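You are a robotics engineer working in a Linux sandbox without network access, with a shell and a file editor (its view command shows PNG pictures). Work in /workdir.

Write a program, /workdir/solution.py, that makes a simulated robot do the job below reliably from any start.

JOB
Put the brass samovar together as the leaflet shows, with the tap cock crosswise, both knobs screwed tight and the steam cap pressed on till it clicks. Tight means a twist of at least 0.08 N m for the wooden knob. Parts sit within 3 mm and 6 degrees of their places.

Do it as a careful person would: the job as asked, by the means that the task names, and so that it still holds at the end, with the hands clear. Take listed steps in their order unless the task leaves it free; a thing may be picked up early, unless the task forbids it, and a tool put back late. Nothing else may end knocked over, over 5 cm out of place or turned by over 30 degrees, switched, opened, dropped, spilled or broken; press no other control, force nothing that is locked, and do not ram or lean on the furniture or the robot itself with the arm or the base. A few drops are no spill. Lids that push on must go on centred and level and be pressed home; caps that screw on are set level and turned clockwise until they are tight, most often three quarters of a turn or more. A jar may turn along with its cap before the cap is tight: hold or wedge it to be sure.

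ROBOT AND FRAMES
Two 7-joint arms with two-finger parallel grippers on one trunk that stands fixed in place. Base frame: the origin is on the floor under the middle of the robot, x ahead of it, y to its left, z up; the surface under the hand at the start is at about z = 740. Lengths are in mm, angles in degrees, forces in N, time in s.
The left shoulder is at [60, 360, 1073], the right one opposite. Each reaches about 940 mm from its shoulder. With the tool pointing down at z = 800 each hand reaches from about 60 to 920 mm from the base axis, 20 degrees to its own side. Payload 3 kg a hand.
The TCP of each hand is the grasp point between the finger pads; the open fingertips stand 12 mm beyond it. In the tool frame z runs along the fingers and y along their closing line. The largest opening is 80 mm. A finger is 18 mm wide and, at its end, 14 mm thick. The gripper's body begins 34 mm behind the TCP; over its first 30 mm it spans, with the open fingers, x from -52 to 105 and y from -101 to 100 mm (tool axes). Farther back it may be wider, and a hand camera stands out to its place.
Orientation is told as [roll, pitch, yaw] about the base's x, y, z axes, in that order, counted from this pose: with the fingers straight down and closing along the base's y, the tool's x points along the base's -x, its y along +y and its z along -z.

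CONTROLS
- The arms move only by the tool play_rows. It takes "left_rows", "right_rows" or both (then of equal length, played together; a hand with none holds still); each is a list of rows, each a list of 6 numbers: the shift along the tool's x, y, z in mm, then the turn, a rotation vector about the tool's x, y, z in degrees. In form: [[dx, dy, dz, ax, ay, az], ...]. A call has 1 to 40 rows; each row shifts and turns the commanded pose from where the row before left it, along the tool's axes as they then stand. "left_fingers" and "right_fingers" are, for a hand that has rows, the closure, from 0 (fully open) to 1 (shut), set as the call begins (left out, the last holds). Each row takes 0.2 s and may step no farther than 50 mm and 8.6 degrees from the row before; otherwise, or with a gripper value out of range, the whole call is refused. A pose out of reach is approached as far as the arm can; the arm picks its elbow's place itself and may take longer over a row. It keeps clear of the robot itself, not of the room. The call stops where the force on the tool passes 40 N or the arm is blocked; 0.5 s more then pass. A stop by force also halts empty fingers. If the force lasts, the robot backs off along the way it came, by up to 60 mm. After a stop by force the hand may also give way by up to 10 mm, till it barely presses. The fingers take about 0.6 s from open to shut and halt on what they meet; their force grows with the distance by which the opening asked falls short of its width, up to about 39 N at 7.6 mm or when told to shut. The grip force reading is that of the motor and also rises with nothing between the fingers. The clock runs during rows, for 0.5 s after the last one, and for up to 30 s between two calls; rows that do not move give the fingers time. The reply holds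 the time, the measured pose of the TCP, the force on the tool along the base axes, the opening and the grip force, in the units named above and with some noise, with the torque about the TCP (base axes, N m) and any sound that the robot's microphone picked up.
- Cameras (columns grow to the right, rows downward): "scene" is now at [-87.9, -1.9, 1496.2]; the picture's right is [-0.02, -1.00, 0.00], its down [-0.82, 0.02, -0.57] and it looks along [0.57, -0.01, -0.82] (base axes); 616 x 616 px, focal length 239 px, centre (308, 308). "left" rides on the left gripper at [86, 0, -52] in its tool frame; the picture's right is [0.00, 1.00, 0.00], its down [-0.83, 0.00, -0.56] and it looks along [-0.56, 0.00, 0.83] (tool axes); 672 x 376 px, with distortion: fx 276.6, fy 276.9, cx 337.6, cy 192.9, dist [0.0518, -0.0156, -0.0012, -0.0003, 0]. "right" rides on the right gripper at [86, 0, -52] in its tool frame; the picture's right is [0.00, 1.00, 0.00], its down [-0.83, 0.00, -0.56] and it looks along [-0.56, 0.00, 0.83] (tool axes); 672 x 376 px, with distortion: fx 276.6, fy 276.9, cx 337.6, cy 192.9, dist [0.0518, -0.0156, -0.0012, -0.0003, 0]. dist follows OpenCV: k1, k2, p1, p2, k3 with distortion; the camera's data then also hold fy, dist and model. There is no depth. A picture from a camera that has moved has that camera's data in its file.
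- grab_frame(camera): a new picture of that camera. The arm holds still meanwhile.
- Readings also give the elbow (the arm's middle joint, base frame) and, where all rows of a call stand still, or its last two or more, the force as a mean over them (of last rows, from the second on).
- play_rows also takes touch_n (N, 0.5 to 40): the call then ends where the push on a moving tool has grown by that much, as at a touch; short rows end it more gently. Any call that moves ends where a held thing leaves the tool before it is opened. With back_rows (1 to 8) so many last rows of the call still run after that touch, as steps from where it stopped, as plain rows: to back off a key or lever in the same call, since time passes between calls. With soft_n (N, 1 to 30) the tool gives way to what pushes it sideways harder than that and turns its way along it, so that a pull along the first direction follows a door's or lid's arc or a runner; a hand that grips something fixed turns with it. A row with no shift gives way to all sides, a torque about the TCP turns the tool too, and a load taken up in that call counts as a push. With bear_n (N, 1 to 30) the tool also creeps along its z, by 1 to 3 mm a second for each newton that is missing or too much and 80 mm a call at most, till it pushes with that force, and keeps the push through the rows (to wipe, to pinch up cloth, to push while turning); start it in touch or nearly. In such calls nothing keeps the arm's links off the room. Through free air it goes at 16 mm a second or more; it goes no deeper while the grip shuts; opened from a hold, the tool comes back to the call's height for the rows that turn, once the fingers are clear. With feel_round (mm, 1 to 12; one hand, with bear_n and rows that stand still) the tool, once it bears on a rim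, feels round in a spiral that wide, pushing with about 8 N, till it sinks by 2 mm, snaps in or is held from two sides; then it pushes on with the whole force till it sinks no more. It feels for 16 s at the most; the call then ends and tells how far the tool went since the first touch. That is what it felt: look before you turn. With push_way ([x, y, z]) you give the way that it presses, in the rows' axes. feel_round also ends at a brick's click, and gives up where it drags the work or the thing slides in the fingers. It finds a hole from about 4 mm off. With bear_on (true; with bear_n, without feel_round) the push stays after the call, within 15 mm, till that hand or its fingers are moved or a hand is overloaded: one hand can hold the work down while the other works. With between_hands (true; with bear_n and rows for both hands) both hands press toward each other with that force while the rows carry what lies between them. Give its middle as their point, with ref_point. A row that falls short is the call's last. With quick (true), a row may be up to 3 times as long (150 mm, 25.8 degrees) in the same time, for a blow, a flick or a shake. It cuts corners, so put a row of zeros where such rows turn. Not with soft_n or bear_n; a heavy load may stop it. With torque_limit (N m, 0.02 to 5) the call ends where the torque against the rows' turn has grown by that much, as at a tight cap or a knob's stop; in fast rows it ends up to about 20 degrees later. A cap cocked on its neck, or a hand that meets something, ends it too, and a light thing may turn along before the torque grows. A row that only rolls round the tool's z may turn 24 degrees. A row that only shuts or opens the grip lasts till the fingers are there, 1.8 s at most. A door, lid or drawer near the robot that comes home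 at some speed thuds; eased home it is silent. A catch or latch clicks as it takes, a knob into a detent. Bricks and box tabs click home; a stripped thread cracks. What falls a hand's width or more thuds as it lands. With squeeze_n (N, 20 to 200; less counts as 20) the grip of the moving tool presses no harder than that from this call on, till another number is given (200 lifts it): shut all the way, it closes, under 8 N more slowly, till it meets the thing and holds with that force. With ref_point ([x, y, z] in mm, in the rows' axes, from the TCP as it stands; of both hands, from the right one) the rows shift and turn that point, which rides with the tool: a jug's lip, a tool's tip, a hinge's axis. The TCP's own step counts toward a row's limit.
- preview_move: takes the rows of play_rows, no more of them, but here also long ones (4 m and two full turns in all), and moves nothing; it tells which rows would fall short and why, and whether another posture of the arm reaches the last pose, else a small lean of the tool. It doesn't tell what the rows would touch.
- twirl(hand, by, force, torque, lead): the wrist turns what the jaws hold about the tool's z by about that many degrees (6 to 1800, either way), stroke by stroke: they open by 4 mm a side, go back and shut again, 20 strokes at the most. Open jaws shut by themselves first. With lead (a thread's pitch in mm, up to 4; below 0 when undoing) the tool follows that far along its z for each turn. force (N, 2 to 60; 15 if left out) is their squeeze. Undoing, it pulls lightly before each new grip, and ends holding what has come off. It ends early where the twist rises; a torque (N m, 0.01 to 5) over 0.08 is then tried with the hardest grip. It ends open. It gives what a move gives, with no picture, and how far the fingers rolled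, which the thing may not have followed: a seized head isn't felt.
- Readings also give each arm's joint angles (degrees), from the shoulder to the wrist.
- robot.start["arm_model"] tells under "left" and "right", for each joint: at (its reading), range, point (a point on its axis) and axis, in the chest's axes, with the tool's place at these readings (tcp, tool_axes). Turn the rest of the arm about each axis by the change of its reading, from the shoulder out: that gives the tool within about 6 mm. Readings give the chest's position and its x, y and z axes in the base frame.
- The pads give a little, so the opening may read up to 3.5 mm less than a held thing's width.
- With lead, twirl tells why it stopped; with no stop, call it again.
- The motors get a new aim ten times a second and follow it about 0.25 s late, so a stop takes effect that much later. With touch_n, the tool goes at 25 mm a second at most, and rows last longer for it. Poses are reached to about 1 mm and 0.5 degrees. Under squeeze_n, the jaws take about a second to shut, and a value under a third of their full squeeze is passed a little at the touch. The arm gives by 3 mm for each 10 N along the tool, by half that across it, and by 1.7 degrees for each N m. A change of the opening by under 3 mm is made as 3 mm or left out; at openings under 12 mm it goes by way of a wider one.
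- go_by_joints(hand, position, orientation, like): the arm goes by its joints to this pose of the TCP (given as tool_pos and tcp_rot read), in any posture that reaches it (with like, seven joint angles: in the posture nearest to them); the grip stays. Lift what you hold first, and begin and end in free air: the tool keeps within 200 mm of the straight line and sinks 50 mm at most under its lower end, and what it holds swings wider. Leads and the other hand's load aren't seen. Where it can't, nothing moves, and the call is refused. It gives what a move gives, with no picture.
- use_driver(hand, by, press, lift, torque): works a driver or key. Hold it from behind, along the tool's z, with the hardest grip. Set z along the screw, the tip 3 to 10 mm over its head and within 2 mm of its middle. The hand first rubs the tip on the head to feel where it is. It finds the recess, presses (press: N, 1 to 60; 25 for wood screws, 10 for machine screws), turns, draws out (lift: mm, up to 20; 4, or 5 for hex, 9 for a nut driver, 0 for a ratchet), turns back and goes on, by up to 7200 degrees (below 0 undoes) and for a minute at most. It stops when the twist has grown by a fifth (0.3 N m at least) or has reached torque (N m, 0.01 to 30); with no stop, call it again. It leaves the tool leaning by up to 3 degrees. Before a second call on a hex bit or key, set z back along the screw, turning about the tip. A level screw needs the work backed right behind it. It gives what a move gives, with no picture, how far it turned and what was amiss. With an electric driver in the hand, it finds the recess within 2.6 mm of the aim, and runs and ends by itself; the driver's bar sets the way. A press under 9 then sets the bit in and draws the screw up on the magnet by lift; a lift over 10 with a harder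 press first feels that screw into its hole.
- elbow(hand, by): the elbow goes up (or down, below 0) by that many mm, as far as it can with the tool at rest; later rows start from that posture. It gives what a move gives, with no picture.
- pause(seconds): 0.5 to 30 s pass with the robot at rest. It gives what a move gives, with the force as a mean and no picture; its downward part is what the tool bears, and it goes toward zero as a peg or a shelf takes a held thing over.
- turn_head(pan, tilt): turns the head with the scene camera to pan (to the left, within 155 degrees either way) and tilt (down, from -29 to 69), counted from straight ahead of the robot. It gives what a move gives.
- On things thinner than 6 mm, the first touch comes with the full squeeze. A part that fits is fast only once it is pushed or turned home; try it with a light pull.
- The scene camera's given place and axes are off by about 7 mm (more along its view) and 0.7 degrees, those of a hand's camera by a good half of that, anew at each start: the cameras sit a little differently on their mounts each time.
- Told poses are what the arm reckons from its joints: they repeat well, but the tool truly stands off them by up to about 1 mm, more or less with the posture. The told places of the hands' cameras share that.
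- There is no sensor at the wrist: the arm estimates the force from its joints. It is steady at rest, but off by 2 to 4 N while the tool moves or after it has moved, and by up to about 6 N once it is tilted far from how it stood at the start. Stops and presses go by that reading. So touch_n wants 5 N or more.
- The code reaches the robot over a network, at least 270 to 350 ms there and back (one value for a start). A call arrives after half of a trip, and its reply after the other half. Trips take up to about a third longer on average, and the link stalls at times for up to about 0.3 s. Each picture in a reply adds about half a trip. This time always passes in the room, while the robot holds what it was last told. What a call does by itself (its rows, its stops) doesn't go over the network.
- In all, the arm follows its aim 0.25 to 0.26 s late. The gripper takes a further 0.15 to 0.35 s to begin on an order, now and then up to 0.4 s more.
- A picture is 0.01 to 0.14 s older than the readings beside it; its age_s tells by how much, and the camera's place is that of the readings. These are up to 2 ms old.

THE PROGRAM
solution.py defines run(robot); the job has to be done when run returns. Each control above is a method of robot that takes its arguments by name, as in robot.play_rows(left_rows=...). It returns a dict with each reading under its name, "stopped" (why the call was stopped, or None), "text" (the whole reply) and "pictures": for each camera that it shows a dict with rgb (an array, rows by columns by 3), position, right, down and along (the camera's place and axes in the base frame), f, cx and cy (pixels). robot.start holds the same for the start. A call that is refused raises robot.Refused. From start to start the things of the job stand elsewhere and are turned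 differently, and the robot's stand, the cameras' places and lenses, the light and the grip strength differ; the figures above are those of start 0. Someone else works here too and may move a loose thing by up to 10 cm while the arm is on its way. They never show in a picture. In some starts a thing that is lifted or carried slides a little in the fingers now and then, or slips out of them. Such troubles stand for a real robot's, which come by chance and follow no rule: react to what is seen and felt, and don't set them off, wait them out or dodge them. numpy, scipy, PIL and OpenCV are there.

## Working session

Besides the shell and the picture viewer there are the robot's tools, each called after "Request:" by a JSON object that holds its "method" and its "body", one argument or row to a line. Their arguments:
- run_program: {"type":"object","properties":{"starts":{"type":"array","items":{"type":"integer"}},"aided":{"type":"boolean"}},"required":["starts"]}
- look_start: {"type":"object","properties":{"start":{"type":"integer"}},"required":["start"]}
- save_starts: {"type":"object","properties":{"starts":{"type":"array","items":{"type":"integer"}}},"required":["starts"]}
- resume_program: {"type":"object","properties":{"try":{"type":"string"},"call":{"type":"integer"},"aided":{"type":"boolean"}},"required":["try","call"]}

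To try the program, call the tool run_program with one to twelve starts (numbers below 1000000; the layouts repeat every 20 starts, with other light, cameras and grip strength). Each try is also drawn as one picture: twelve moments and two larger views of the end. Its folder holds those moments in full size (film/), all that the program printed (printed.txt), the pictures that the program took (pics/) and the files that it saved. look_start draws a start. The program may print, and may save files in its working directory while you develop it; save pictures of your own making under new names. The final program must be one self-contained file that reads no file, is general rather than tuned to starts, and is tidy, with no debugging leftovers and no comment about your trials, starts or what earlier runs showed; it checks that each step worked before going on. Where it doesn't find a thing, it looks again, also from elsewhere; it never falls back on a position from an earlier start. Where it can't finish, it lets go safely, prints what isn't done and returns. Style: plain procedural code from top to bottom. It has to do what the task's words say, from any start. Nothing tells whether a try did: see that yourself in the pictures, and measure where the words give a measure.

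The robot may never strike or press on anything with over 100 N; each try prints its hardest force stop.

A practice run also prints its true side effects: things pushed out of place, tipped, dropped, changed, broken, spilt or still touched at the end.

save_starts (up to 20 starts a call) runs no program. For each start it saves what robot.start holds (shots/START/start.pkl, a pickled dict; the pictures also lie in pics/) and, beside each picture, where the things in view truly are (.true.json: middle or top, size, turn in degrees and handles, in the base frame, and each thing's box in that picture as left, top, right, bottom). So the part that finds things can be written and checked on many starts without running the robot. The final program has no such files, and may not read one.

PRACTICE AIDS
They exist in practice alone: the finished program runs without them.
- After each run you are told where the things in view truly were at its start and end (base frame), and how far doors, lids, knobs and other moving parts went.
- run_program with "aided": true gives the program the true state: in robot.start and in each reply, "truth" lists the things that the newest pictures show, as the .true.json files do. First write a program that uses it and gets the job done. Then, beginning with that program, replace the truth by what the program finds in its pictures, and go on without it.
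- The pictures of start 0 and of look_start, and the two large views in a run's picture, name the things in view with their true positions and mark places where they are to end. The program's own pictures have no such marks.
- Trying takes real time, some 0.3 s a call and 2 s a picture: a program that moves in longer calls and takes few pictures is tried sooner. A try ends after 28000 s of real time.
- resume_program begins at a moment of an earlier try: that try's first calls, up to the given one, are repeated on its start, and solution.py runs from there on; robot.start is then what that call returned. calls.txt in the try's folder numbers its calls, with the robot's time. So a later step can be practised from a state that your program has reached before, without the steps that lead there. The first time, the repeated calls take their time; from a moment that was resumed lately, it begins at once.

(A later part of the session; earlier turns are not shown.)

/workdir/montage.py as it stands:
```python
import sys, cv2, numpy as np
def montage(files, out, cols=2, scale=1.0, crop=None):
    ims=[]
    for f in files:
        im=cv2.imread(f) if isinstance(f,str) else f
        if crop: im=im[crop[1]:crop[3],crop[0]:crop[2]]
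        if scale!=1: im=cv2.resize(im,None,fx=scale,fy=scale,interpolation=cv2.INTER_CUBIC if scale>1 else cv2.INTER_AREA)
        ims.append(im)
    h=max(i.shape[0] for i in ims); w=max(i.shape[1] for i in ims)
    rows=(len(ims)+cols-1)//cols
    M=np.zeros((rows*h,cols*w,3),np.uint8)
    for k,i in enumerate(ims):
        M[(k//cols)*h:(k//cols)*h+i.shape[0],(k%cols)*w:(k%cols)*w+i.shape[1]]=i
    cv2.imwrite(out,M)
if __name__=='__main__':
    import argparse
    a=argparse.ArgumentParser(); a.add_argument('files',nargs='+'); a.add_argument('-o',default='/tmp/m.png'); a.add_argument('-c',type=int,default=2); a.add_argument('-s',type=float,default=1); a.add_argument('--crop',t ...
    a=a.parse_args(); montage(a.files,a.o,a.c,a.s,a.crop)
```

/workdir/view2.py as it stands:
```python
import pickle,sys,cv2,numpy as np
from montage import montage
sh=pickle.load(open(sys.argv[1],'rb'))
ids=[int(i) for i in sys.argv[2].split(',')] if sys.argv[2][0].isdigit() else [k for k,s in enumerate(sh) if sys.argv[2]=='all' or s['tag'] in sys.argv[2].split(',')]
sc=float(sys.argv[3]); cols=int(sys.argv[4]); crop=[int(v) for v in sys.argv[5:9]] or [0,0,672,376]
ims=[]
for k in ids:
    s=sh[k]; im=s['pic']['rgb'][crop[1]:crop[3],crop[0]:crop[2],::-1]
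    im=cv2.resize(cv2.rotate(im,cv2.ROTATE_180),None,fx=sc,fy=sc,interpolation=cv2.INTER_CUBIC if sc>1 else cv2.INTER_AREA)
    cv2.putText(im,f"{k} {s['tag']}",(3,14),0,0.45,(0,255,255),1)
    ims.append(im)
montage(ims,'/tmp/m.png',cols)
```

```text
right samovar crown [ 857.5 -238.6  900.8] pred 79 -178 [ 382. -311. 1102.] is [3.8, 75.0, 20.2, 23.7, -19.6, 82.4, -175.1] [383.0, -310.0, 1079.9]
88.3

start 103: the program ran to its end; ended at 87 s after 39 calls; force stops 0; side effects: none; picture: runs/012_start103/film.png
truly, at the start (base frame, mm): samovar foot middle [595.0, 9.0, 771.0], turned 89.0 degrees; fire grate middle [429.0, 269.0, 753.0], turned 4.0 degrees; samovar boiler middle [651.0, 261.0, 824.0], turned 164.0 degrees; tap cock middle [488.0, -38.0, 769.0], turned -90.0 degrees; samovar lid middle [634.0, -207.0, 754.0], turned -66.0 degrees; samovar crown middle [388.0, -36.0, 760.0], turned 161.0 degrees; small teapot middle [585.0, -429.0, 776.0], turned -12.0 degrees; small teapot lid middle [421.0, -464.0, 755.0], turned 11.0 degrees; wooden knob middle [389.0, -221.0, 751.0], turned 48.0 degrees; wooden knob middle [726.0, -9.0, 751.0], turned -108.0 degrees; leaflet middle [877.0, -168.0, 873.0], turned -88.0 degrees
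truly, at the end (base frame, mm): samovar foot middle [595.0, 9.0, 771.0], turned 89.0 degrees; fire grate middle [429.0, 269.0, 753.0], turned 4.0 degrees; samovar boiler middle [651.0, 261.0, 824.0], turned 164.0 degrees; tap cock middle [488.0, -38.0, 769.0], turned -90.0 degrees; samovar lid middle [634.0, -207.0, 754.0], turned -66.0 degrees; samovar crown middle [388.0, -36.0, 760.0], turned 161.0 degrees; small teapot middle [585.0, -429.0, 776.0], turned -12.0 degrees; small teapot lid middle [421.0, -464.0, 755.0], turned 11.0 degrees; wooden knob middle [389.0, -221.0, 751.0], turned 48.0 degrees; wooden knob middle [726.0, -9.0, 751.0], turned -108.0 degrees; steam cap middle [442.0, -192.0, 748.0], turned -129.0 degrees
left survey [ 429.7  130.6 1074.2] pred 70 28 [  61.  360. 1400.] is [17.5, -14.8, 11.6, 132.5, 8.0, 70.8, 25.4] [52.0, 344.9, 1399.0]
left survey [ 640.1  129.3 1074. ] pred 80 20 [ 231.  296. 1344.] is [13.6, 19.4, 8.2, 90.5, 0.9, 79.7, 21.4] [234.0, 306.1, 1344.0]
left survey [ 640.1  419.9 1075. ] pred 78 -5 [ 206.  374. 1365.] is [-3.5, 12.1, -2.3, 100.4, -0.5, 77.6, -5.8] [206.2, 372.0, 1365.0]
left survey [ 430.7  420.6 1075. ] pred 73 -8 [   6.  352. 1395.] is [-4.9, -24.3, -3.4, 141.2, -2.8, 73.1, -6.9] [5.1, 360.1, 1394.9]
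right survey [ 429.6 -130.5 1074.9] pred 71 28 [  61. -360. 1400.] is [11.8, -15.2, 17.0, 132.4, 9.4, 71.2, 24.1] [48.9, -337.9, 1399.2]
right survey [ 639.4 -129.7 1074.8] pred 80 20 [ 229. -296. 1345.] is [8.9, 19.5, 13.9, 90.7, -0.9, 79.6, 22.5] [236.1, -313.0, 1344.1]
right survey [ 640.3 -419.7 1074.3] pred 77 -5 [ 206. -374. 1365.] is [-8.2, 12.0, 2.9, 100.7, -1.7, 77.3, -4.9] [205.0, -377.1, 1364.9]
right survey [ 429.7 -419.7 1075.3] pred 73 -8 [   4. -352. 1395.] is [-9.4, -24.6, 0.9, 141.5, -1.2, 72.9, -8.3] [4.1, -349.1, 1395.1]
left fire grate [428.7 269.1 899.6] pred 30 90 [  88.  353. 1398.] is [-12.2, -10.7, 28.0, 159.5, 9.9, 30.3, 82.8] [80.9, 325.0, 1396.8]
left fire grate [429.4 268.8 900.5] pred 30 1 [  88.  353. 1398.] is [-0.9, -10.0, 15.8, 159.5, 5.0, 30.2, -3.3] [84.1, 338.0, 1398.0]
left fire grate [429.3 268.9 899.7] pred 30 -90 [  88.  353. 1398.] is [9.9, -9.6, 4.2, 159.6, 1.5, 29.8, -91.0] [87.0, 349.0, 1398.2]
left fire grate [429.1 268.7 900.2] pred 30 -180 [  88.  353. 1398.] is [20.3, -9.7, -6.9, 159.6, -1.9, 30.0, -178.6] [89.2, 359.8, 1398.0]
right small teapot lid [ 421.4 -463.9  900.1] pred 30 90 [  84. -367. 1399.] is [-33.0, -10.8, 18.3, 160.3, 6.7, 30.1, 84.9] [89.0, -348.0, 1398.1]
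right small teapot lid [ 421.5 -464.   900.4] pred 30 0 [  84. -367. 1399.] is [-21.5, -10.4, 5.9, 160.3, 1.9, 29.9, -1.3] [85.0, -361.1, 1399.1]
right small teapot lid [ 421.6 -463.9  900. ] pred 30 -90 [  84. -367. 1399.] is [-10.2, -10.3, -6.3, 160.2, -2.1, 30.0, -88.2] [82.0, -373.0, 1399.0]
right small teapot lid [ 421.  -463.7  899.8] pred 30 -180 [  84. -367. 1399.] is [1.1, -10.8, -18.5, 160.3, -6.7, 30.1, -175.2] [78.0, -386.0, 1398.0]
86.8

start 104: the program ran to its end; ended at 86 s after 39 calls; force stops 0; side effects: none; picture: runs/012_start104/film.png
truly, at the start (base frame, mm): samovar foot middle [555.0, 36.0, 771.0], turned 170.0 degrees; fire grate middle [495.0, 243.0, 753.0], turned 90.0 degrees; samovar boiler middle [701.0, 287.0, 824.0], turned -86.0 degrees; tap cock middle [515.0, 153.0, 769.0], turned 86.0 degrees; samovar lid middle [680.0, -321.0, 754.0], turned -86.0 degrees; samovar crown middle [634.0, -168.0, 760.0], turned -55.0 degrees; small teapot middle [496.0, -454.0, 776.0], turned -152.0 degrees; small teapot lid middle [717.0, -495.0, 755.0], turned 155.0 degrees; wooden knob middle [698.0, -11.0, 751.0], turned -160.0 degrees; wooden knob middle [681.0, -55.0, 751.0], turned 0.0 degrees; steam cap middle [458.0, 142.0, 748.0], turned 179.0 degrees
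truly, at the end (base frame, mm): samovar foot middle [555.0, 36.0, 771.0], turned 170.0 degrees; fire grate middle [495.0, 243.0, 753.0], turned 90.0 degrees; samovar boiler middle [701.0, 287.0, 824.0], turned -86.0 degrees; tap cock middle [515.0, 153.0, 769.0], turned 86.0 degrees; samovar lid middle [680.0, -321.0, 754.0], turned -86.0 degrees; samovar crown middle [634.0, -168.0, 760.0], turned -55.0 degrees; small teapot middle [496.0, -454.0, 776.0], turned -152.0 degrees; small teapot lid middle [717.0, -495.0, 755.0], turned 155.0 degrees; wooden knob middle [698.0, -11.0, 751.0], turned -160.0 degrees; wooden knob middle [681.0, -55.0, 751.0], turned 0.0 degrees; steam cap middle [458.0, 142.0, 748.0], turned 179.0 degrees
left survey [ 429.5  130.  1075.1] pred 71 28 [  61.  359. 1400.] is [15.8, -14.8, 13.2, 132.3, 8.6, 71.2, 24.7] [52.1, 342.9, 1399.1]
left survey [ 640.8  131.3 1074.8] pred 80 20 [ 230.  297. 1345.] is [12.1, 19.3, 9.8, 90.6, 0.4, 79.6, 21.8] [233.9, 307.9, 1344.1]
left survey [ 638.9  420.  1075.7] pred 77 -5 [ 204.  374. 1366.] is [-4.9, 11.7, -0.8, 100.9, -0.8, 77.3, -5.2] [203.9, 373.0, 1365.9]
left survey [ 430.3  420.5 1075. ] pred 73 -8 [   5.  352. 1395.] is [-6.2, -24.3, -2.1, 141.3, -2.5, 73.0, -7.3] [5.0, 357.0, 1394.9]
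right survey [ 430.3 -130.  1075.4] pred 71 28 [  62. -359. 1400.] is [12.3, -14.9, 16.4, 132.1, 9.3, 71.4, 24.4] [49.9, -337.8, 1398.8]
right survey [ 640.  -130.  1074.8] pred 80 20 [ 230. -296. 1345.] is [9.3, 19.6, 13.2, 90.5, -0.6, 79.7, 22.5] [235.9, -311.9, 1344.0]
right survey [ 641.1 -419.8 1075. ] pred 77 -6 [ 206. -374. 1365.] is [-7.8, 12.1, 2.5, 100.4, -1.4, 77.4, -5.3] [205.8, -377.0, 1365.0]
right survey [ 430.1 -419.2 1075. ] pred 73 -7 [   5. -352. 1395.] is [-9.0, -24.4, 0.7, 141.4, -1.6, 73.1, -7.7] [5.0, -350.0, 1395.1]
left fire grate [494.2 242.4 899.8] pred 32 89 [ 145.  337. 1388.] is [-9.1, 0.9, 24.1, 146.9, 0.2, 32.4, 89.6] [145.0, 340.0, 1388.0]
left fire grate [495.3 244.  900. ] pred 32 0 [ 145.  337. 1388.] is [-9.2, 1.1, 24.0, 146.7, -0.8, 32.3, 0.6] [145.0, 340.0, 1388.0]
left fire grate [495.8 242.9 900. ] pred 32 -90 [ 145.  337. 1387.] is [-9.3, 1.1, 24.3, 146.6, -1.0, 32.4, -89.1] [146.0, 339.9, 1387.2]
left fire grate [494.3 243.  899.7] pred 32 -180 [ 145.  337. 1388.] is [-9.5, 1.0, 24.5, 146.9, -0.6, 32.3, -179.6] [145.2, 340.1, 1387.9]
right samovar lid [ 679.9 -320.5  899.7] pred 44 90 [ 267. -347. 1326.] is [-2.9, 24.8, 6.9, 111.3, -4.0, 44.1, 92.6] [266.9, -360.8, 1325.0]
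right samovar lid [ 679.7 -321.1  900.6] pred 44 0 [ 266. -347. 1326.] is [-17.3, 26.4, 22.1, 111.1, -13.8, 45.0, 9.0] [269.0, -392.1, 1321.9]
right samovar lid [ 679.9 -321.3  899.5] pred 44 -90 [ 267. -347. 1325.] is [-31.9, 30.9, 38.2, 110.1, -25.0, 47.7, -74.2] [272.0, -431.9, 1311.1]
right samovar lid [ 679.7 -321.1  899.9] pred 44 -180 [ 266. -347. 1326.] is [-44.4, 38.3, 53.1, 109.2, -39.1, 52.4, -155.3] [274.1, -477.3, 1290.0]
85.5

start 105: the program ran to its end; ended at 84 s after 39 calls; force stops 0; side effects: none; picture: runs/012_start105/film.png
truly, at the start (base frame, mm): samovar foot middle [591.0, -18.0, 771.0], turned -70.0 degrees; fire grate middle [414.0, 101.0, 753.0], turned -60.0 degrees; samovar boiler middle [677.0, 256.0, 824.0], turned -170.0 degrees; tap cock middle [375.0, 176.0, 769.0], turned -138.0 degrees; samovar lid middle [534.0, -245.0, 754.0], turned -90.0 degrees; samovar crown middle [423.0, -443.0, 760.0], turned 152.0 degrees; small teapot middle [366.0, -246.0, 776.0], turned -87.0 degrees; small teapot lid middle [586.0, -473.0, 755.0], turned -121.0 degrees; wooden knob middle [458.0, -9.0, 751.0], turned -149.0 degrees; wooden knob middle [323.0, 67.0, 751.0], turned 23.0 degrees; steam cap middle [328.0, -1.0, 748.0], turned 125.0 degrees; leaflet middle [819.0, -259.0, 873.0], turned -86.0 degrees
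truly, at the end (base frame, mm): samovar foot middle [591.0, -18.0, 771.0], turned -70.0 degrees; fire grate middle [414.0, 101.0, 753.0], turned -60.0 degrees; samovar boiler middle [677.0, 256.0, 824.0], turned -170.0 degrees; tap cock middle [375.0, 176.0, 769.0], turned -138.0 degrees; samovar lid middle [534.0, -245.0, 754.0], turned -90.0 degrees; samovar crown middle [423.0, -443.0, 760.0], turned 152.0 degrees; small teapot middle [366.0, -246.0, 776.0], turned -87.0 degrees; small teapot lid middle [586.0, -473.0, 755.0], turned -121.0 degrees; wooden knob middle [458.0, -9.0, 751.0], turned -149.0 degrees; wooden knob middle [323.0, 67.0, 751.0], turned 23.0 degrees; steam cap middle [328.0, -1.0, 748.0], turned 125.0 degrees
left survey [ 429.5  130.1 1075. ] pred 71 28 [  61.  359. 1400.] is [18.5, -14.6, 10.7, 132.2, 7.7, 71.1, 25.5] [54.0, 346.0, 1398.9]
left survey [ 640.1  130.6 1074.5] pred 80 20 [ 230.  296. 1345.] is [14.3, 19.2, 7.3, 90.7, 1.2, 79.5, 21.0] [232.9, 305.0, 1345.1]
left survey [ 639.6  419.9 1074.2] pred 77 -5 [ 205.  374. 1365.] is [-2.7, 11.9, -3.2, 100.9, -0.2, 77.3, -5.7] [204.9, 372.1, 1364.9]
left survey [ 429.6  420.1 1075.1] pred 73 -8 [   4.  352. 1395.] is [-4.1, -24.6, -4.1, 141.5, -3.1, 73.0, -6.4] [3.1, 362.1, 1395.0]
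right survey [ 429.9 -130.3 1075.2] pred 71 28 [  62. -359. 1400.] is [12.6, -14.9, 16.1, 132.1, 9.3, 71.5, 24.2] [50.9, -339.0, 1398.9]
right survey [ 640.7 -130.6 1075.4] pred 80 20 [ 230. -297. 1345.] is [9.6, 19.5, 12.9, 90.6, -0.6, 79.6, 22.3] [236.1, -312.0, 1343.8]
right survey [ 639.6 -419.6 1075.4] pred 77 -5 [ 204. -374. 1366.] is [-7.4, 11.7, 2.1, 100.9, -1.4, 77.2, -5.0] [203.9, -376.2, 1366.0]
right survey [ 429.7 -420.  1075.7] pred 73 -8 [   5. -352. 1395.] is [-8.7, -24.4, 0.2, 141.2, -1.5, 73.3, -8.0] [5.2, -351.0, 1395.0]
left fire grate [413.8 101.3 899.9] pred 32 90 [ 123.  314. 1390.] is [1.0, -1.1, 35.3, 149.2, 1.7, 31.5, 88.9] [120.9, 311.1, 1390.0]
left fire grate [414.5 101.6 899.8] pred 32 0 [ 124.  313. 1390.] is [3.3, -0.8, 33.0, 148.9, 0.8, 32.0, -0.7] [122.1, 311.8, 1390.1]
left fire grate [413.5 100.8 899.6] pred 32 -89 [ 123.  313. 1390.] is [5.4, -0.8, 31.0, 148.9, 0.3, 31.9, -89.9] [122.2, 311.0, 1390.0]
left fire grate [413.3 100.4 900.1] pred 32 -180 [ 123.  314. 1390.] is [7.6, -1.0, 28.9, 149.2, 0.6, 31.4, -180.3] [121.0, 312.0, 1389.9]
MISS left [ 430.  520. 1080.] None 3.088689042296075
right samovar lid [ 534.1 -245.2  899.6] pred 34 90 [ 173. -333. 1378.] is [-9.0, 6.7, 22.3, 139.6, -4.6, 34.4, 92.9] [176.0, -347.0, 1377.9]
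right samovar lid [ 534.  -245.   899.9] pred 35 0 [ 173. -333. 1378.] is [-14.6, 7.0, 27.8, 139.5, -5.8, 34.5, 4.3] [177.0, -351.0, 1378.0]
right samovar lid [ 533.8 -245.8  900.4] pred 34 -90 [ 172. -333. 1379.] is [-26.0, 7.8, 38.9, 139.8, -9.0, 34.3, -83.7] [178.0, -360.0, 1376.9]
right samovar lid [ 533.8 -244.2  900.4] pred 34 -180 [ 172. -333. 1379.] is [-38.0, 9.8, 50.7, 139.5, -13.6, 34.8, -170.0] [181.9, -374.0, 1376.0]
83.6

start 106: the program ran to its end; ended at 85 s after 39 calls; force stops 0; side effects: none; picture: runs/012_start106/film.png
truly, at the start (base frame, mm): samovar foot middle [630.0, 214.0, 771.0], turned -43.0 degrees; fire grate middle [479.0, 272.0, 753.0], turned -80.0 degrees; samovar boiler middle [692.0, 526.0, 824.0], turned -154.0 degrees; tap cock middle [386.0, 436.0, 769.0], turned 70.0 degrees; samovar lid middle [542.0, 11.0, 754.0], turned 93.0 degrees; samovar crown middle [655.0, -350.0, 760.0], turned -174.0 degrees; small teapot middle [441.0, -318.0, 776.0], turned 148.0 degrees; small teapot lid middle [624.0, -145.0, 755.0], turned 129.0 degrees; wooden knob middle [379.0, 94.0, 751.0], turned -38.0 degrees; wooden knob middle [395.0, -15.0, 751.0], turned 57.0 degrees; steam cap middle [491.0, 408.0, 748.0], turned -15.0 degrees
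truly, at the end (base frame, mm): samovar foot middle [630.0, 214.0, 771.0], turned -43.0 degrees; fire grate middle [479.0, 272.0, 753.0], turned -80.0 degrees; samovar boiler middle [692.0, 526.0, 824.0], turned -154.0 degrees; tap cock middle [386.0, 436.0, 769.0], turned 70.0 degrees; samovar lid middle [542.0, 11.0, 754.0], turned 93.0 degrees; samovar crown middle [655.0, -350.0, 760.0], turned -174.0 degrees; small teapot middle [441.0, -318.0, 776.0], turned 148.0 degrees; small teapot lid middle [624.0, -145.0, 755.0], turned 129.0 degrees; wooden knob middle [379.0, 94.0, 751.0], turned -38.0 degrees; wooden knob middle [395.0, -15.0, 751.0], turned 57.0 degrees; steam cap middle [491.0, 408.0, 748.0], turned -15.0 degrees
left survey [ 430.1  129.7 1075.1] pred 71 28 [  61.  359. 1400.] is [5.3, -15.7, 23.0, 132.2, 11.0, 71.5, 23.0] [45.0, 329.0, 1398.0]
left survey [ 640.7  130.4 1074.2] pred 80 19 [ 231.  296. 1344.] is [3.5, 20.4, 20.1, 90.3, -2.8, 80.0, 23.4] [240.9, 320.9, 1341.9]
left survey [ 638.7  419.3 1075.8] pred 77 -5 [ 203.  374. 1366.] is [-13.8, 11.6, 8.9, 101.1, -2.6, 77.1, -4.0] [202.0, 382.1, 1366.0]
left survey [ 430.1  419.8 1075. ] pred 73 -8 [   5.  352. 1395.] is [-17.2, -24.8, 8.0, 141.5, 1.6, 72.9, -10.8] [8.2, 332.0, 1394.0]
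right survey [ 429.6 -130.1 1075.2] pred 71 28 [  62. -359. 1400.] is [25.7, -14.3, 4.0, 132.2, 6.1, 71.1, 27.2] [59.1, -353.9, 1400.0]
right survey [ 640.  -129.5 1074.8] pred 80 20 [ 229. -297. 1345.] is [20.3, 19.0, 0.3, 90.7, 3.7, 79.5, 19.6] [230.0, -297.1, 1345.0]
right survey [ 641.6 -420.  1075.3] pred 78 -5 [ 207. -374. 1364.] is [3.3, 12.3, -9.7, 100.3, 0.8, 77.5, -6.8] [207.1, -365.0, 1364.0]
right survey [ 429.1 -419.5 1075.1] pred 73 -8 [   4. -352. 1395.] is [5.3, -25.3, -12.6, 141.5, -6.4, 73.3, -3.6] [0.1, -384.0, 1393.1]
left fire grate [479.8 272.  900. ] pred 31 91 [ 129.  345. 1392.] is [-26.4, -2.8, 38.8, 150.9, 2.8, 31.3, 88.2] [126.2, 335.0, 1392.0]
left fire grate [478.6 272.2 900. ] pred 31 -1 [ 128.  346. 1392.] is [-20.5, -2.8, 32.8, 151.1, 3.5, 31.1, -2.6] [125.9, 337.1, 1392.0]
left fire grate [478.7 272.  899.8] pred 31 -90 [ 128.  346. 1392.] is [-15.5, -2.6, 27.7, 151.0, 2.0, 31.4, -91.5] [127.0, 339.0, 1392.1]
left fire grate [478.6 271.9 899.7] pred 32 -180 [ 129.  346. 1392.] is [-10.9, -2.4, 23.0, 150.9, 2.0, 31.5, -181.5] [127.0, 339.9, 1392.1]
right samovar crown [ 655.1 -350.4  900.2] pred 42 90 [ 250. -357. 1338.] is [4.9, 21.1, -4.1, 117.1, 2.3, 42.1, 88.5] [250.1, -349.9, 1338.0]
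right samovar crown [ 655.3 -350.6  900.4] pred 42 0 [ 250. -357. 1339.] is [-8.0, 21.1, 9.1, 117.4, -4.6, 41.6, 3.1] [249.8, -372.9, 1338.0]
right samovar crown [ 654.7 -349.6  899.7] pred 42 -90 [ 250. -357. 1339.] is [-21.0, 22.6, 22.7, 117.2, -12.7, 42.4, -81.8] [250.0, -398.9, 1335.1]
right samovar crown [ 654.5 -349.6  900.3] pred 42 -180 [ 249. -357. 1339.] is [-34.8, 26.0, 37.2, 116.7, -22.4, 44.4, -165.0] [251.0, -432.0, 1328.0]
84.5

start 107: the program ran to its end; ended at 84 s after 39 calls; force stops 0; side effects: none; picture: runs/012_start107/film.png
truly, at the start (base frame, mm): samovar foot middle [621.0, 104.0, 771.0], turned -80.0 degrees; fire grate middle [330.0, 418.0, 753.0], turned -108.0 degrees; samovar boiler middle [510.0, 331.0, 824.0], turned -92.0 degrees; tap cock middle [501.0, 564.0, 769.0], turned -171.0 degrees; samovar lid middle [656.0, -276.0, 754.0], turned 1.0 degrees; samovar crown middle [411.0, -62.0, 760.0], turned -10.0 degrees; small teapot middle [444.0, -395.0, 776.0], turned -120.0 degrees; small teapot lid middle [418.0, -197.0, 755.0], turned 66.0 degrees; wooden knob middle [533.0, -14.0, 751.0], turned 108.0 degrees; wooden knob middle [585.0, -42.0, 751.0], turned 45.0 degrees; steam cap middle [410.0, 84.0, 748.0], turned -176.0 degrees; leaflet middle [860.0, -170.0, 873.0], turned -92.0 degrees
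truly, at the end (base frame, mm): samovar foot middle [621.0, 104.0, 771.0], turned -80.0 degrees; fire grate middle [330.0, 418.0, 753.0], turned -108.0 degrees; samovar boiler middle [510.0, 331.0, 824.0], turned -92.0 degrees; samovar lid middle [656.0, -276.0, 754.0], turned 1.0 degrees; samovar crown middle [411.0, -62.0, 760.0], turned -10.0 degrees; small teapot middle [444.0, -395.0, 776.0], turned -120.0 degrees; small teapot lid middle [418.0, -197.0, 755.0], turned 66.0 degrees; wooden knob middle [533.0, -14.0, 751.0], turned 108.0 degrees; wooden knob middle [585.0, -42.0, 751.0], turned 45.0 degrees; steam cap middle [410.0, 84.0, 748.0], turned -176.0 degrees
left survey [ 430.3  130.2 1075.3] pred 71 28 [  62.  359. 1400.] is [15.3, -14.8, 13.6, 132.1, 8.5, 71.3, 25.2] [51.9, 342.0, 1398.9]
left survey [ 639.6  129.2 1074.2] pred 80 19 [ 230.  296. 1345.] is [11.8, 19.3, 10.3, 90.7, 0.5, 79.5, 21.4] [234.0, 308.1, 1343.9]
left survey [ 639.7  419.9 1075.7] pred 78 -5 [ 205.  374. 1365.] is [-5.2, 11.9, -0.4, 100.5, -1.0, 77.6, -5.1] [204.8, 374.0, 1364.9]
left survey [ 429.4  420.4 1074.3] pred 73 -8 [   5.  352. 1395.] is [-6.5, -24.5, -1.9, 141.6, -2.3, 72.9, -7.1] [3.9, 356.0, 1394.9]
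right survey [ 430.6 -130.2 1074.9] pred 71 28 [  62. -359. 1400.] is [15.4, -14.7, 13.6, 132.1, 8.4, 71.2, 25.2] [52.8, -342.2, 1398.9]
right survey [ 640.  -129.9 1075.1] pred 80 20 [ 230. -296. 1344.] is [11.9, 19.3, 10.2, 90.6, 0.4, 79.7, 21.7] [234.0, -307.7, 1344.2]
right survey [ 640.4 -419.5 1074. ] pred 77 -5 [ 206. -374. 1365.] is [-5.2, 12.1, -0.4, 100.6, -0.7, 77.4, -5.5] [206.1, -374.0, 1365.0]
right survey [ 429.5 -420.5 1074.7] pred 73 -8 [   5. -352. 1395.] is [-6.6, -24.5, -1.9, 141.5, -2.1, 73.0, -7.5] [4.0, -356.0, 1395.0]
left fire grate [331.2 417.9 899.8] pred 32 90 [ -23.  342. 1388.] is [-54.8, -44.2, 59.0, 173.7, 53.8, 47.6, 54.4] [9.0, 164.1, 1328.9]
left fire grate [329.7 417.6 899.9] pred 32 0 [ -25.  342. 1388.] is [-55.2, -44.9, 59.4, 173.8, 54.7, 48.4, -35.8] [8.1, 161.0, 1326.2]
left fire grate [330.5 417.1 900.3] pred 32 -90 [ -24.  342. 1388.] is [-54.9, -44.5, 59.0, 173.7, 54.0, 48.0, -125.4] [8.1, 162.9, 1328.1]
MISS left [330. 418. 900.] None 6.181423784210223
left fire grate [335.9 419.8 899.6] pred 32 -179 [ -15.  344. 1390.] is [-49.2, -37.1, 50.4, 173.8, 44.6, 41.5, -208.9] [11.0, 206.0, 1356.8]
right samovar lid [ 656.4 -275.9  899.8] pred 43 90 [ 253. -333. 1335.] is [0.1, 22.2, 8.2, 115.5, -4.6, 42.7, 93.3] [255.1, -348.1, 1335.1]
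right samovar lid [ 656.6 -275.8  899.9] pred 42 0 [ 253. -333. 1335.] is [-12.3, 23.5, 21.2, 115.5, -12.6, 43.0, 8.2] [258.1, -372.9, 1332.0]
right samovar lid [ 655.8 -276.4  899.9] pred 42 -91 [ 252. -333. 1336.] is [-27.8, 27.2, 37.4, 115.2, -22.5, 44.8, -75.3] [263.2, -410.1, 1323.9]
right samovar lid [ 655.9 -276.4  900. ] pred 42 -180 [ 252. -333. 1336.] is [-41.2, 34.5, 52.7, 114.0, -36.3, 49.4, -156.5] [268.9, -456.1, 1305.0]
83.9

start 108: the program ran to its end; ended at 84 s after 39 calls; force stops 0; side effects: none; picture: runs/012_start108/film.png
truly, at the start (base frame, mm): samovar foot middle [677.0, 80.0, 771.0], turned 60.0 degrees; fire grate middle [460.0, 424.0, 753.0], turned -98.0 degrees; samovar boiler middle [823.0, 346.0, 824.0], turned -94.0 degrees; tap cock middle [511.0, 291.0, 769.0], turned -24.0 degrees; samovar lid middle [669.0, -130.0, 754.0], turned -179.0 degrees; samovar crown middle [521.0, 40.0, 760.0], turned 110.0 degrees; small teapot middle [577.0, -331.0, 776.0], turned -138.0 degrees; small teapot lid middle [743.0, -356.0, 755.0], turned 116.0 degrees; wooden knob middle [821.0, -110.0, 751.0], turned -50.0 degrees; wooden knob middle [510.0, -39.0, 751.0], turned -125.0 degrees; steam cap middle [574.0, 367.0, 748.0], turned 5.0 degrees
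truly, at the end (base frame, mm): samovar foot middle [677.0, 80.0, 771.0], turned 60.0 degrees; fire grate middle [460.0, 424.0, 753.0], turned -98.0 degrees; samovar boiler middle [823.0, 346.0, 824.0], turned -94.0 degrees; tap cock middle [511.0, 291.0, 769.0], turned -24.0 degrees; samovar lid middle [669.0, -130.0, 754.0], turned -179.0 degrees; samovar crown middle [521.0, 40.0, 760.0], turned 110.0 degrees; small teapot middle [577.0, -331.0, 776.0], turned -138.0 degrees; small teapot lid middle [743.0, -356.0, 755.0], turned 116.0 degrees; wooden knob middle [821.0, -110.0, 751.0], turned -50.0 degrees; wooden knob middle [510.0, -39.0, 751.0], turned -125.0 degrees
left survey [ 430.   130.5 1075. ] pred 71 28 [  62.  359. 1400.] is [11.4, -15.0, 17.3, 132.2, 9.4, 71.4, 24.1] [49.2, 337.0, 1399.0]
left survey [ 640.2  130.  1074.8] pred 80 20 [ 230.  296. 1344.] is [8.6, 19.6, 14.2, 90.6, -1.1, 79.7, 22.7] [236.1, 313.0, 1343.8]
left survey [ 640.2  419.7 1074.4] pred 77 -6 [ 206.  374. 1365.] is [-8.7, 12.0, 3.3, 100.7, -1.4, 77.3, -5.0] [204.9, 376.9, 1365.0]
left survey [ 430.1  420.1 1074.2] pred 73 -8 [   5.  352. 1395.] is [-9.9, -24.5, 1.4, 141.6, -1.2, 72.7, -8.3] [5.0, 347.9, 1395.1]
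right survey [ 428.7 -130.5 1075.3] pred 71 28 [  60. -360. 1400.] is [13.8, -15.1, 15.0, 132.4, 9.2, 71.3, 24.3] [50.0, -341.1, 1399.2]
right survey [ 640.3 -129.6 1074.9] pred 80 20 [ 230. -296. 1344.] is [10.8, 19.5, 11.7, 90.5, -0.6, 79.6, 22.2] [235.1, -310.2, 1344.0]
right survey [ 640.3 -419.6 1073.6] pred 78 -6 [ 206. -374. 1365.] is [-6.6, 12.2, 1.1, 100.5, -1.1, 77.6, -5.4] [206.0, -375.1, 1365.0]
right survey [ 429.8 -419.8 1075. ] pred 73 -8 [   4. -352. 1395.] is [-7.9, -24.6, -0.7, 141.6, -1.6, 72.8, -7.6] [4.0, -352.9, 1394.9]
left fire grate [460.3 423.6 899.8] pred 31 90 [ 111.  368. 1396.] is [-29.0, -6.0, 20.6, 155.1, 4.9, 30.6, 86.7] [111.8, 356.0, 1395.0]
left fire grate [460.5 423.4 899.9] pred 31 0 [ 111.  368. 1396.] is [-21.4, -5.7, 12.9, 155.0, 2.1, 30.6, -1.3] [112.0, 361.0, 1395.1]
left fire grate [459.8 423.8 900. ] pred 31 -90 [ 110.  368. 1396.] is [-13.9, -5.8, 5.0, 155.2, 1.0, 30.4, -90.7] [109.9, 365.1, 1396.1]
left fire grate [459.8 423.8 899.9] pred 31 -180 [ 111.  368. 1396.] is [-6.8, -5.6, -2.3, 154.8, -0.9, 31.1, -179.4] [110.9, 368.9, 1395.9]
right small teapot lid [ 742.9 -355.7  899.6] pred 51 90 [ 307. -358. 1287.] is [-0.3, 34.4, 0.9, 95.0, -0.7, 50.9, 90.6] [307.2, -360.0, 1286.9]
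right small teapot lid [ 742.9 -356.2  900.1] pred 51 0 [ 306. -359. 1287.] is [-14.4, 35.7, 17.3, 94.9, -12.6, 51.5, 7.3] [307.0, -398.0, 1284.0]
right small teapot lid [ 742.7 -355.8  900.1] pred 50 -90 [ 306. -358. 1288.] is [-27.4, 39.4, 33.2, 94.5, -25.8, 53.7, -75.1] [305.8, -437.1, 1273.1]
right small teapot lid [ 742.8 -355.7  899.7] pred 50 -180 [ 306. -358. 1288.] is [-38.2, 46.1, 47.9, 93.3, -39.0, 58.5, -158.0] [307.1, -475.9, 1252.0]
84.0

start 109: the program ran to its end; ended at 83 s after 39 calls; force stops 0; side effects: none; picture: runs/012_start109/film.png
truly, at the start (base frame, mm): samovar foot middle [751.0, 71.0, 771.0], turned -114.0 degrees; fire grate middle [596.0, 247.0, 753.0], turned -178.0 degrees; samovar boiler middle [848.0, 375.0, 824.0], turned 158.0 degrees; tap cock middle [473.0, 174.0, 769.0], turned 50.0 degrees; samovar lid middle [754.0, -136.0, 754.0], turned 19.0 degrees; samovar crown middle [601.0, -141.0, 760.0], turned 45.0 degrees; small teapot middle [775.0, -355.0, 776.0], turned -175.0 degrees; small teapot lid middle [608.0, -463.0, 755.0], turned -99.0 degrees; wooden knob middle [477.0, 108.0, 751.0], turned 13.0 degrees; wooden knob middle [529.0, 6.0, 751.0], turned -146.0 degrees; steam cap middle [585.0, -63.0, 748.0], turned 6.0 degrees
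truly, at the end (base frame, mm): samovar foot middle [751.0, 71.0, 771.0], turned -114.0 degrees; fire grate middle [596.0, 247.0, 753.0], turned -178.0 degrees; samovar boiler middle [848.0, 375.0, 824.0], turned 158.0 degrees; tap cock middle [473.0, 174.0, 769.0], turned 50.0 degrees; samovar lid middle [754.0, -136.0, 754.0], turned 19.0 degrees; samovar crown middle [601.0, -141.0, 760.0], turned 45.0 degrees; small teapot middle [775.0, -355.0, 776.0], turned -175.0 degrees; small teapot lid middle [608.0, -463.0, 755.0], turned -99.0 degrees; wooden knob middle [477.0, 108.0, 751.0], turned 13.0 degrees; wooden knob middle [529.0, 6.0, 751.0], turned -146.0 degrees; steam cap middle [585.0, -63.0, 748.0], turned 6.0 degrees
left survey [ 430.1  130.1 1075. ] pred 71 28 [  62.  359. 1400.] is [12.1, -14.8, 16.6, 132.0, 9.3, 71.5, 24.0] [51.1, 338.1, 1399.2]
left survey [ 639.5  131.  1075. ] pred 80 20 [ 229.  297. 1345.] is [9.1, 19.3, 13.4, 90.9, -0.7, 79.4, 22.6] [234.8, 312.9, 1345.0]
left survey [ 640.7  419.9 1074.5] pred 77 -5 [ 206.  374. 1365.] is [-8.0, 12.0, 2.6, 100.6, -1.3, 77.3, -5.0] [204.9, 377.0, 1365.1]
left survey [ 429.6  420.2 1074.9] pred 73 -8 [   4.  352. 1395.] is [-9.2, -24.5, 0.6, 141.6, -1.1, 72.8, -8.3] [4.8, 349.9, 1395.0]
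right survey [ 430.  -129.8 1075. ] pred 71 28 [  62. -359. 1400.] is [13.4, -14.7, 15.4, 132.0, 9.0, 71.5, 24.6] [52.1, -339.2, 1398.9]
right survey [ 640.5 -129.9 1075.6] pred 80 20 [ 230. -297. 1345.] is [10.2, 19.4, 12.2, 90.6, -0.2, 79.5, 22.0] [235.1, -311.2, 1343.9]
right survey [ 640.  -419.7 1075.7] pred 77 -5 [ 205. -374. 1365.] is [-6.8, 11.8, 1.4, 100.6, -1.4, 77.4, -5.1] [204.9, -375.0, 1364.8]
right survey [ 429.6 -419.9 1074.6] pred 73 -8 [   4. -352. 1395.] is [-8.0, -24.6, -0.4, 141.7, -1.8, 72.7, -7.8] [4.1, -353.0, 1394.8]
left fire grate [595.8 247.2 900.1] pred 38 90 [ 215.  327. 1359.] is [-4.5, 14.9, 16.3, 127.7, -6.8, 38.2, 94.7] [219.1, 349.1, 1357.8]
left fire grate [595.6 247.6 900.4] pred 38 0 [ 214.  328. 1359.] is [-18.4, 16.5, 30.2, 127.5, -13.3, 38.8, 9.7] [223.0, 371.1, 1355.9]
left fire grate [596.3 246.4 899.8] pred 39 -90 [ 216.  327. 1358.] is [-32.7, 20.5, 44.8, 126.5, -22.1, 41.1, -74.6] [230.8, 401.1, 1347.9]
left fire grate [595.8 247.  899.9] pred 38 -180 [ 215.  327. 1359.] is [-47.8, 28.9, 60.5, 125.8, -36.5, 45.0, -155.2] [239.0, 451.1, 1329.8]
right small teapot lid [ 607.4 -463.5  900.2] pred 39 90 [ 222. -390. 1355.] is [-14.6, 15.7, 3.9, 125.6, -2.0, 38.9, 91.5] [221.0, -396.1, 1354.9]
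right small teapot lid [ 608.2 -462.5  900. ] pred 39 0 [ 222. -390. 1355.] is [-28.3, 16.5, 17.7, 125.5, -7.4, 38.9, 5.3] [217.1, -416.1, 1354.0]
right small teapot lid [ 608.3 -462.5  899.8] pred 39 -90 [ 222. -390. 1355.] is [-39.7, 18.1, 29.2, 125.2, -13.7, 39.7, -80.7] [214.0, -435.1, 1351.2]
right small teapot lid [ 608.2 -463.   900. ] pred 39 -180 [ 223. -390. 1354.] is [-54.5, 22.1, 44.3, 124.4, -23.6, 42.1, -163.8] [207.8, -468.0, 1344.0]
83.2

start 110: the program ran to its end; ended at 84 s after 39 calls; force stops 0; side effects: none; picture: runs/012_start110/film.png
truly, at the start (base frame, mm): samovar foot middle [793.0, 136.0, 771.0], turned -126.0 degrees; fire grate middle [443.0, 160.0, 753.0], turned -91.0 degrees; samovar boiler middle [744.0, 438.0, 824.0], turned 96.0 degrees; tap cock middle [555.0, 115.0, 769.0], turned 70.0 degrees; samovar lid middle [577.0, -61.0, 754.0], turned -30.0 degrees; samovar crown middle [561.0, -353.0, 760.0], turned -120.0 degrees; small teapot middle [428.0, -307.0, 776.0], turned 64.0 degrees; small teapot lid middle [789.0, -319.0, 755.0], turned -17.0 degrees; wooden knob middle [551.0, -235.0, 751.0], turned -50.0 degrees; wooden knob middle [661.0, 189.0, 751.0], turned -131.0 degrees; steam cap middle [548.0, 312.0, 748.0], turned -28.0 degrees
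truly, at the end (base frame, mm): samovar foot middle [793.0, 136.0, 771.0], turned -126.0 degrees; fire grate middle [443.0, 160.0, 753.0], turned -91.0 degrees; samovar boiler middle [744.0, 438.0, 824.0], turned 96.0 degrees; tap cock middle [555.0, 115.0, 769.0], turned 70.0 degrees; samovar lid middle [577.0, -61.0, 754.0], turned -30.0 degrees; samovar crown middle [561.0, -353.0, 760.0], turned -120.0 degrees; small teapot middle [428.0, -307.0, 776.0], turned 64.0 degrees; small teapot lid middle [789.0, -319.0, 755.0], turned -17.0 degrees; wooden knob middle [551.0, -235.0, 751.0], turned -50.0 degrees; wooden knob middle [661.0, 189.0, 751.0], turned -131.0 degrees; steam cap middle [548.0, 312.0, 748.0], turned -28.0 degrees
left survey [ 430.2  130.1 1074.9] pred 71 28 [  62.  359. 1400.] is [15.1, -14.7, 13.8, 132.1, 8.8, 71.4, 24.7] [52.0, 341.8, 1399.1]
left survey [ 639.7  129.9 1075.8] pred 80 20 [ 229.  296. 1345.] is [11.6, 19.2, 10.6, 90.7, 0.2, 79.6, 22.0] [234.2, 309.2, 1345.0]
left survey [ 641.2  419.7 1075.1] pred 77 -5 [ 206.  374. 1365.] is [-5.4, 12.0, -0.1, 100.5, -1.1, 77.2, -5.3] [205.9, 374.0, 1365.2]
left survey [ 429.5  420.2 1075.1] pred 73 -8 [   5.  352. 1395.] is [-6.7, -24.5, -1.6, 141.4, -2.3, 73.0, -7.4] [3.9, 356.0, 1395.0]
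right survey [ 429.8 -130.  1075.5] pred 71 28 [  61. -359. 1400.] is [18.4, -14.6, 10.8, 132.2, 7.9, 71.1, 25.5] [54.0, -346.1, 1398.9]
right survey [ 639.6 -131.  1073.9] pred 79 20 [ 229. -297. 1345.] is [14.2, 19.1, 7.4, 90.9, 1.2, 79.4, 21.1] [233.0, -304.9, 1345.1]
right survey [ 640.4 -419.3 1075.7] pred 77 -5 [ 205. -374. 1365.] is [-2.8, 11.9, -3.0, 100.5, -0.4, 77.4, -5.7] [205.9, -370.8, 1365.3]
right survey [ 429.5 -419.7 1075.6] pred 73 -8 [   4. -352. 1395.] is [-1.9, -24.6, -6.0, 141.4, -3.9, 73.2, -5.7] [3.1, -367.0, 1394.0]
left fire grate [442.2 160.2 900. ] pred 31 90 [ 124.  327. 1392.] is [-5.8, -2.3, 33.7, 150.4, 2.4, 31.3, 88.3] [120.2, 320.2, 1391.1]
left fire grate [443.7 160.  899.4] pred 32 0 [ 126.  326. 1391.] is [-2.2, -1.8, 30.0, 150.0, 1.7, 31.6, -1.2] [123.1, 321.0, 1391.0]
left fire grate [442.8 160.4 900.2] pred 32 -90 [ 125.  326. 1391.] is [1.2, -1.9, 26.6, 150.1, 1.5, 31.8, -91.3] [123.0, 321.7, 1390.9]
left fire grate [442.7 160.2 900. ] pred 31 -180 [ 124.  326. 1391.] is [4.5, -1.9, 23.3, 150.3, 1.2, 31.4, -180.9] [123.0, 321.7, 1390.9]
right samovar crown [ 560.8 -352.9  899.1] pred 35 90 [ 186. -358. 1374.] is [-7.7, 8.1, 8.4, 137.1, -1.9, 35.0, 91.3] [185.8, -365.2, 1374.1]
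right samovar crown [ 560.9 -352.9  900.4] pred 35 0 [ 186. -358. 1375.] is [-14.2, 8.2, 14.8, 136.9, -3.6, 35.4, 2.9] [185.0, -370.0, 1374.1]
right samovar crown [ 560.7 -353.1  900. ] pred 34 -90 [ 185. -358. 1375.] is [-21.5, 8.5, 21.9, 137.4, -5.3, 34.4, -86.5] [185.0, -375.9, 1374.0]
right samovar crown [ 560.7 -353.2  900.1] pred 35 -180 [ 185. -358. 1375.] is [-29.5, 9.2, 29.8, 137.0, -7.9, 35.3, -174.3] [186.0, -383.9, 1373.0]
83.7

start 111: the program ran to its end; ended at 86 s after 39 calls; force stops 0; side effects: none; picture: runs/012_start111/film.png
truly, at the start (base frame, mm): samovar foot middle [636.0, 84.0, 771.0], turned 63.0 degrees; fire grate middle [472.0, -9.0, 753.0], turned -1.0 degrees; samovar boiler middle [628.0, 390.0, 824.0], turned -91.0 degrees; tap cock middle [517.0, 101.0, 769.0], turned -97.0 degrees; samovar lid middle [716.0, -129.0, 754.0], turned -27.0 degrees; samovar crown middle [466.0, -114.0, 760.0], turned 118.0 degrees; small teapot middle [562.0, -430.0, 776.0], turned 101.0 degrees; small teapot lid middle [566.0, -241.0, 755.0], turned 14.0 degrees; wooden knob middle [590.0, -43.0, 751.0], turned -95.0 degrees; wooden knob middle [598.0, -313.0, 751.0], turned 178.0 degrees; steam cap middle [461.0, -244.0, 748.0], turned 152.0 degrees; leaflet middle [957.0, -201.0, 873.0], turned -88.0 degrees
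truly, at the end (base frame, mm): samovar foot middle [636.0, 84.0, 771.0], turned 63.0 degrees; fire grate middle [472.0, -9.0, 753.0], turned -1.0 degrees; samovar boiler middle [628.0, 390.0, 824.0], turned -91.0 degrees; tap cock middle [517.0, 101.0, 769.0], turned -97.0 degrees; samovar lid middle [716.0, -129.0, 754.0], turned -27.0 degrees; samovar crown middle [466.0, -114.0, 760.0], turned 118.0 degrees; small teapot middle [562.0, -430.0, 776.0], turned 101.0 degrees; small teapot lid middle [566.0, -241.0, 755.0], turned 14.0 degrees; wooden knob middle [590.0, -43.0, 751.0], turned -95.0 degrees; wooden knob middle [598.0, -313.0, 751.0], turned 178.0 degrees; steam cap middle [461.0, -244.0, 748.0], turned 152.0 degrees
left survey [ 429.5  130.3 1074.8] pred 71 28 [  61.  359. 1400.] is [15.4, -14.8, 13.6, 132.3, 8.4, 71.2, 25.1] [52.1, 342.1, 1399.0]
left survey [ 640.6  129.8 1075.5] pred 80 20 [ 230.  296. 1344.] is [11.8, 19.4, 10.3, 90.4, 0.5, 79.8, 21.6] [234.9, 307.9, 1344.1]
left survey [ 640.6  419.8 1074.4] pred 78 -5 [ 206.  374. 1365.] is [-5.2, 12.1, -0.4, 100.5, -1.0, 77.5, -5.3] [205.9, 374.1, 1365.0]
left survey [ 429.2  420.  1074.4] pred 73 -8 [   4.  352. 1395.] is [-6.5, -24.5, -1.8, 141.6, -2.4, 72.9, -7.2] [4.0, 356.0, 1395.1]
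right survey [ 429.3 -130.1 1075.2] pred 71 28 [  61. -360. 1400.] is [12.5, -15.1, 16.3, 132.3, 9.2, 71.3, 24.4] [49.0, -339.0, 1399.0]
right survey [ 640.5 -129.9 1074.1] pred 80 20 [ 231. -296. 1344.] is [9.4, 19.6, 13.1, 90.5, -0.3, 79.7, 22.2] [235.8, -311.9, 1344.0]
right survey [ 640.5 -420.4 1075.6] pred 78 -5 [ 206. -374. 1365.] is [-7.6, 12.0, 2.3, 100.4, -1.7, 77.6, -5.0] [206.1, -376.1, 1365.1]
right survey [ 430.2 -419.6 1074.4] pred 73 -8 [   5. -352. 1395.] is [-8.8, -24.4, 0.4, 141.5, -1.6, 72.8, -8.0] [4.9, -351.2, 1395.0]
left samovar foot [635.2  84.1 899.6] pred 46 90 [ 256.  266. 1316.] is [13.9, 27.8, 12.8, 107.1, -8.6, 46.0, 95.5] [268.0, 290.0, 1314.9]
left samovar foot [636.6  84.2 900.6] pred 46 0 [ 257.  266. 1316.] is [-0.8, 30.7, 28.9, 106.4, -19.4, 47.7, 12.3] [283.9, 323.1, 1307.9]
left samovar foot [636.6  83.9 899.1] pred 46 -90 [ 257.  265. 1315.] is [-14.0, 36.6, 44.3, 105.4, -32.3, 51.3, -69.8] [303.1, 361.1, 1292.1]
left samovar foot [636.   83.9 900.5] pred 46 -180 [ 257.  266. 1316.] is [-24.3, 45.3, 58.1, 104.0, -45.7, 57.9, -152.7] [321.1, 401.0, 1264.0]
right small teapot lid [ 565.9 -240.6  899.7] pred 36 90 [ 196. -328. 1368.] is [-6.1, 11.2, 19.1, 133.2, -6.3, 36.4, 94.6] [200.0, -348.2, 1367.9]
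right small teapot lid [ 565.7 -240.3  900.1] pred 36 -1 [ 195. -328. 1369.] is [-18.7, 12.4, 31.5, 133.1, -10.1, 36.9, 7.0] [203.1, -363.0, 1366.0]
right small teapot lid [ 566.4 -241.1  899.8] pred 36 -90 [ 196. -328. 1368.] is [-31.5, 15.0, 44.1, 132.8, -17.2, 37.6, -77.6] [208.0, -383.9, 1363.1]
right small teapot lid [ 566.7 -241.6  900.3] pred 36 -181 [ 195. -328. 1369.] is [-47.2, 21.4, 59.7, 132.0, -28.8, 40.3, -160.2] [216.9, -425.0, 1352.0]
85.3
```

```bash
cd /workdir
python3 view2.py runs/012_start102/shots.pkl all 0.62 4; python3 -c "
import pickle
s=pickle.load(open('runs/012_start102/shots.pkl','rb'))
for t in s[1]['truth']: print(t)"
```

```text
{'name': 'samovar foot', 'centre': [812.0, 178.0, 771.0], 'size': [132.0, 132.0, 62.0], 'yaw': 163.0, 'tilt': 0, 'foot_top_z': [740.0, 802.0]}
{'name': 'fire grate', 'centre': [606.0, 233.0, 753.0], 'size': [59.0, 59.0, 26.0], 'yaw': -91.0, 'tilt': 0, 'foot_top_z': [740.0, 766.0]}
{'name': 'samovar boiler', 'centre': [841.0, 454.0, 824.0], 'size': [232.0, 239.0, 168.0], 'yaw': 160.0, 'tilt': 0, 'foot_top_z': [740.0, 908.0]}
{'name': 'tap cock', 'centre': [654.0, 534.0, 769.0], 'size': [38.0, 19.0, 58.0], 'yaw': 170.0, 'tilt': 0, 'foot_top_z': [740.0, 798.0]}
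{'name': 'samovar lid', 'centre': [757.0, -45.0, 754.0], 'size': [146.0, 146.0, 29.0], 'yaw': 98.0, 'tilt': 0, 'foot_top_z': [740.0, 769.0]}
{'name': 'samovar crown', 'centre': [862.0, -237.0, 760.0], 'size': [59.0, 59.0, 40.0], 'yaw': 1.0, 'tilt': 0, 'foot_top_z': [740.0, 780.0]}
{'name': 'small teapot', 'centre': [657.0, -255.0, 776.0], 'size': [144.0, 79.0, 72.0], 'yaw': -172.0, 'tilt': 0, 'foot_top_z': [740.0, 812.0]}
{'name': 'small teapot lid', 'centre': [560.0, 0.0, 755.0], 'size': [48.0, 48.0, 30.0], 'yaw': 152.0, 'tilt': 0, 'foot_top_z': [740.0, 770.0]}
{'name': 'wooden knob', 'centre': [566.0, 417.0, 751.0], 'size': [21.0, 21.0, 35.0], 'yaw': 59.0, 'tilt': 92, 'foot_top_z': [739.0, 762.0]}
{'name': 'wooden knob', 'centre': [531.0, -158.0, 751.0], 'size': [21.0, 21.0, 35.0], 'yaw': 102.0, 'tilt': 92, 'foot_top_z': [739.0, 762.0]}
{'name': 'steam cap', 'centre': [641.0, -35.0, 748.0], 'size': [16.0, 16.0, 23.0], 'yaw': 86.0, 'tilt': 90, 'foot_top_z': [740.0, 756.0]}
```

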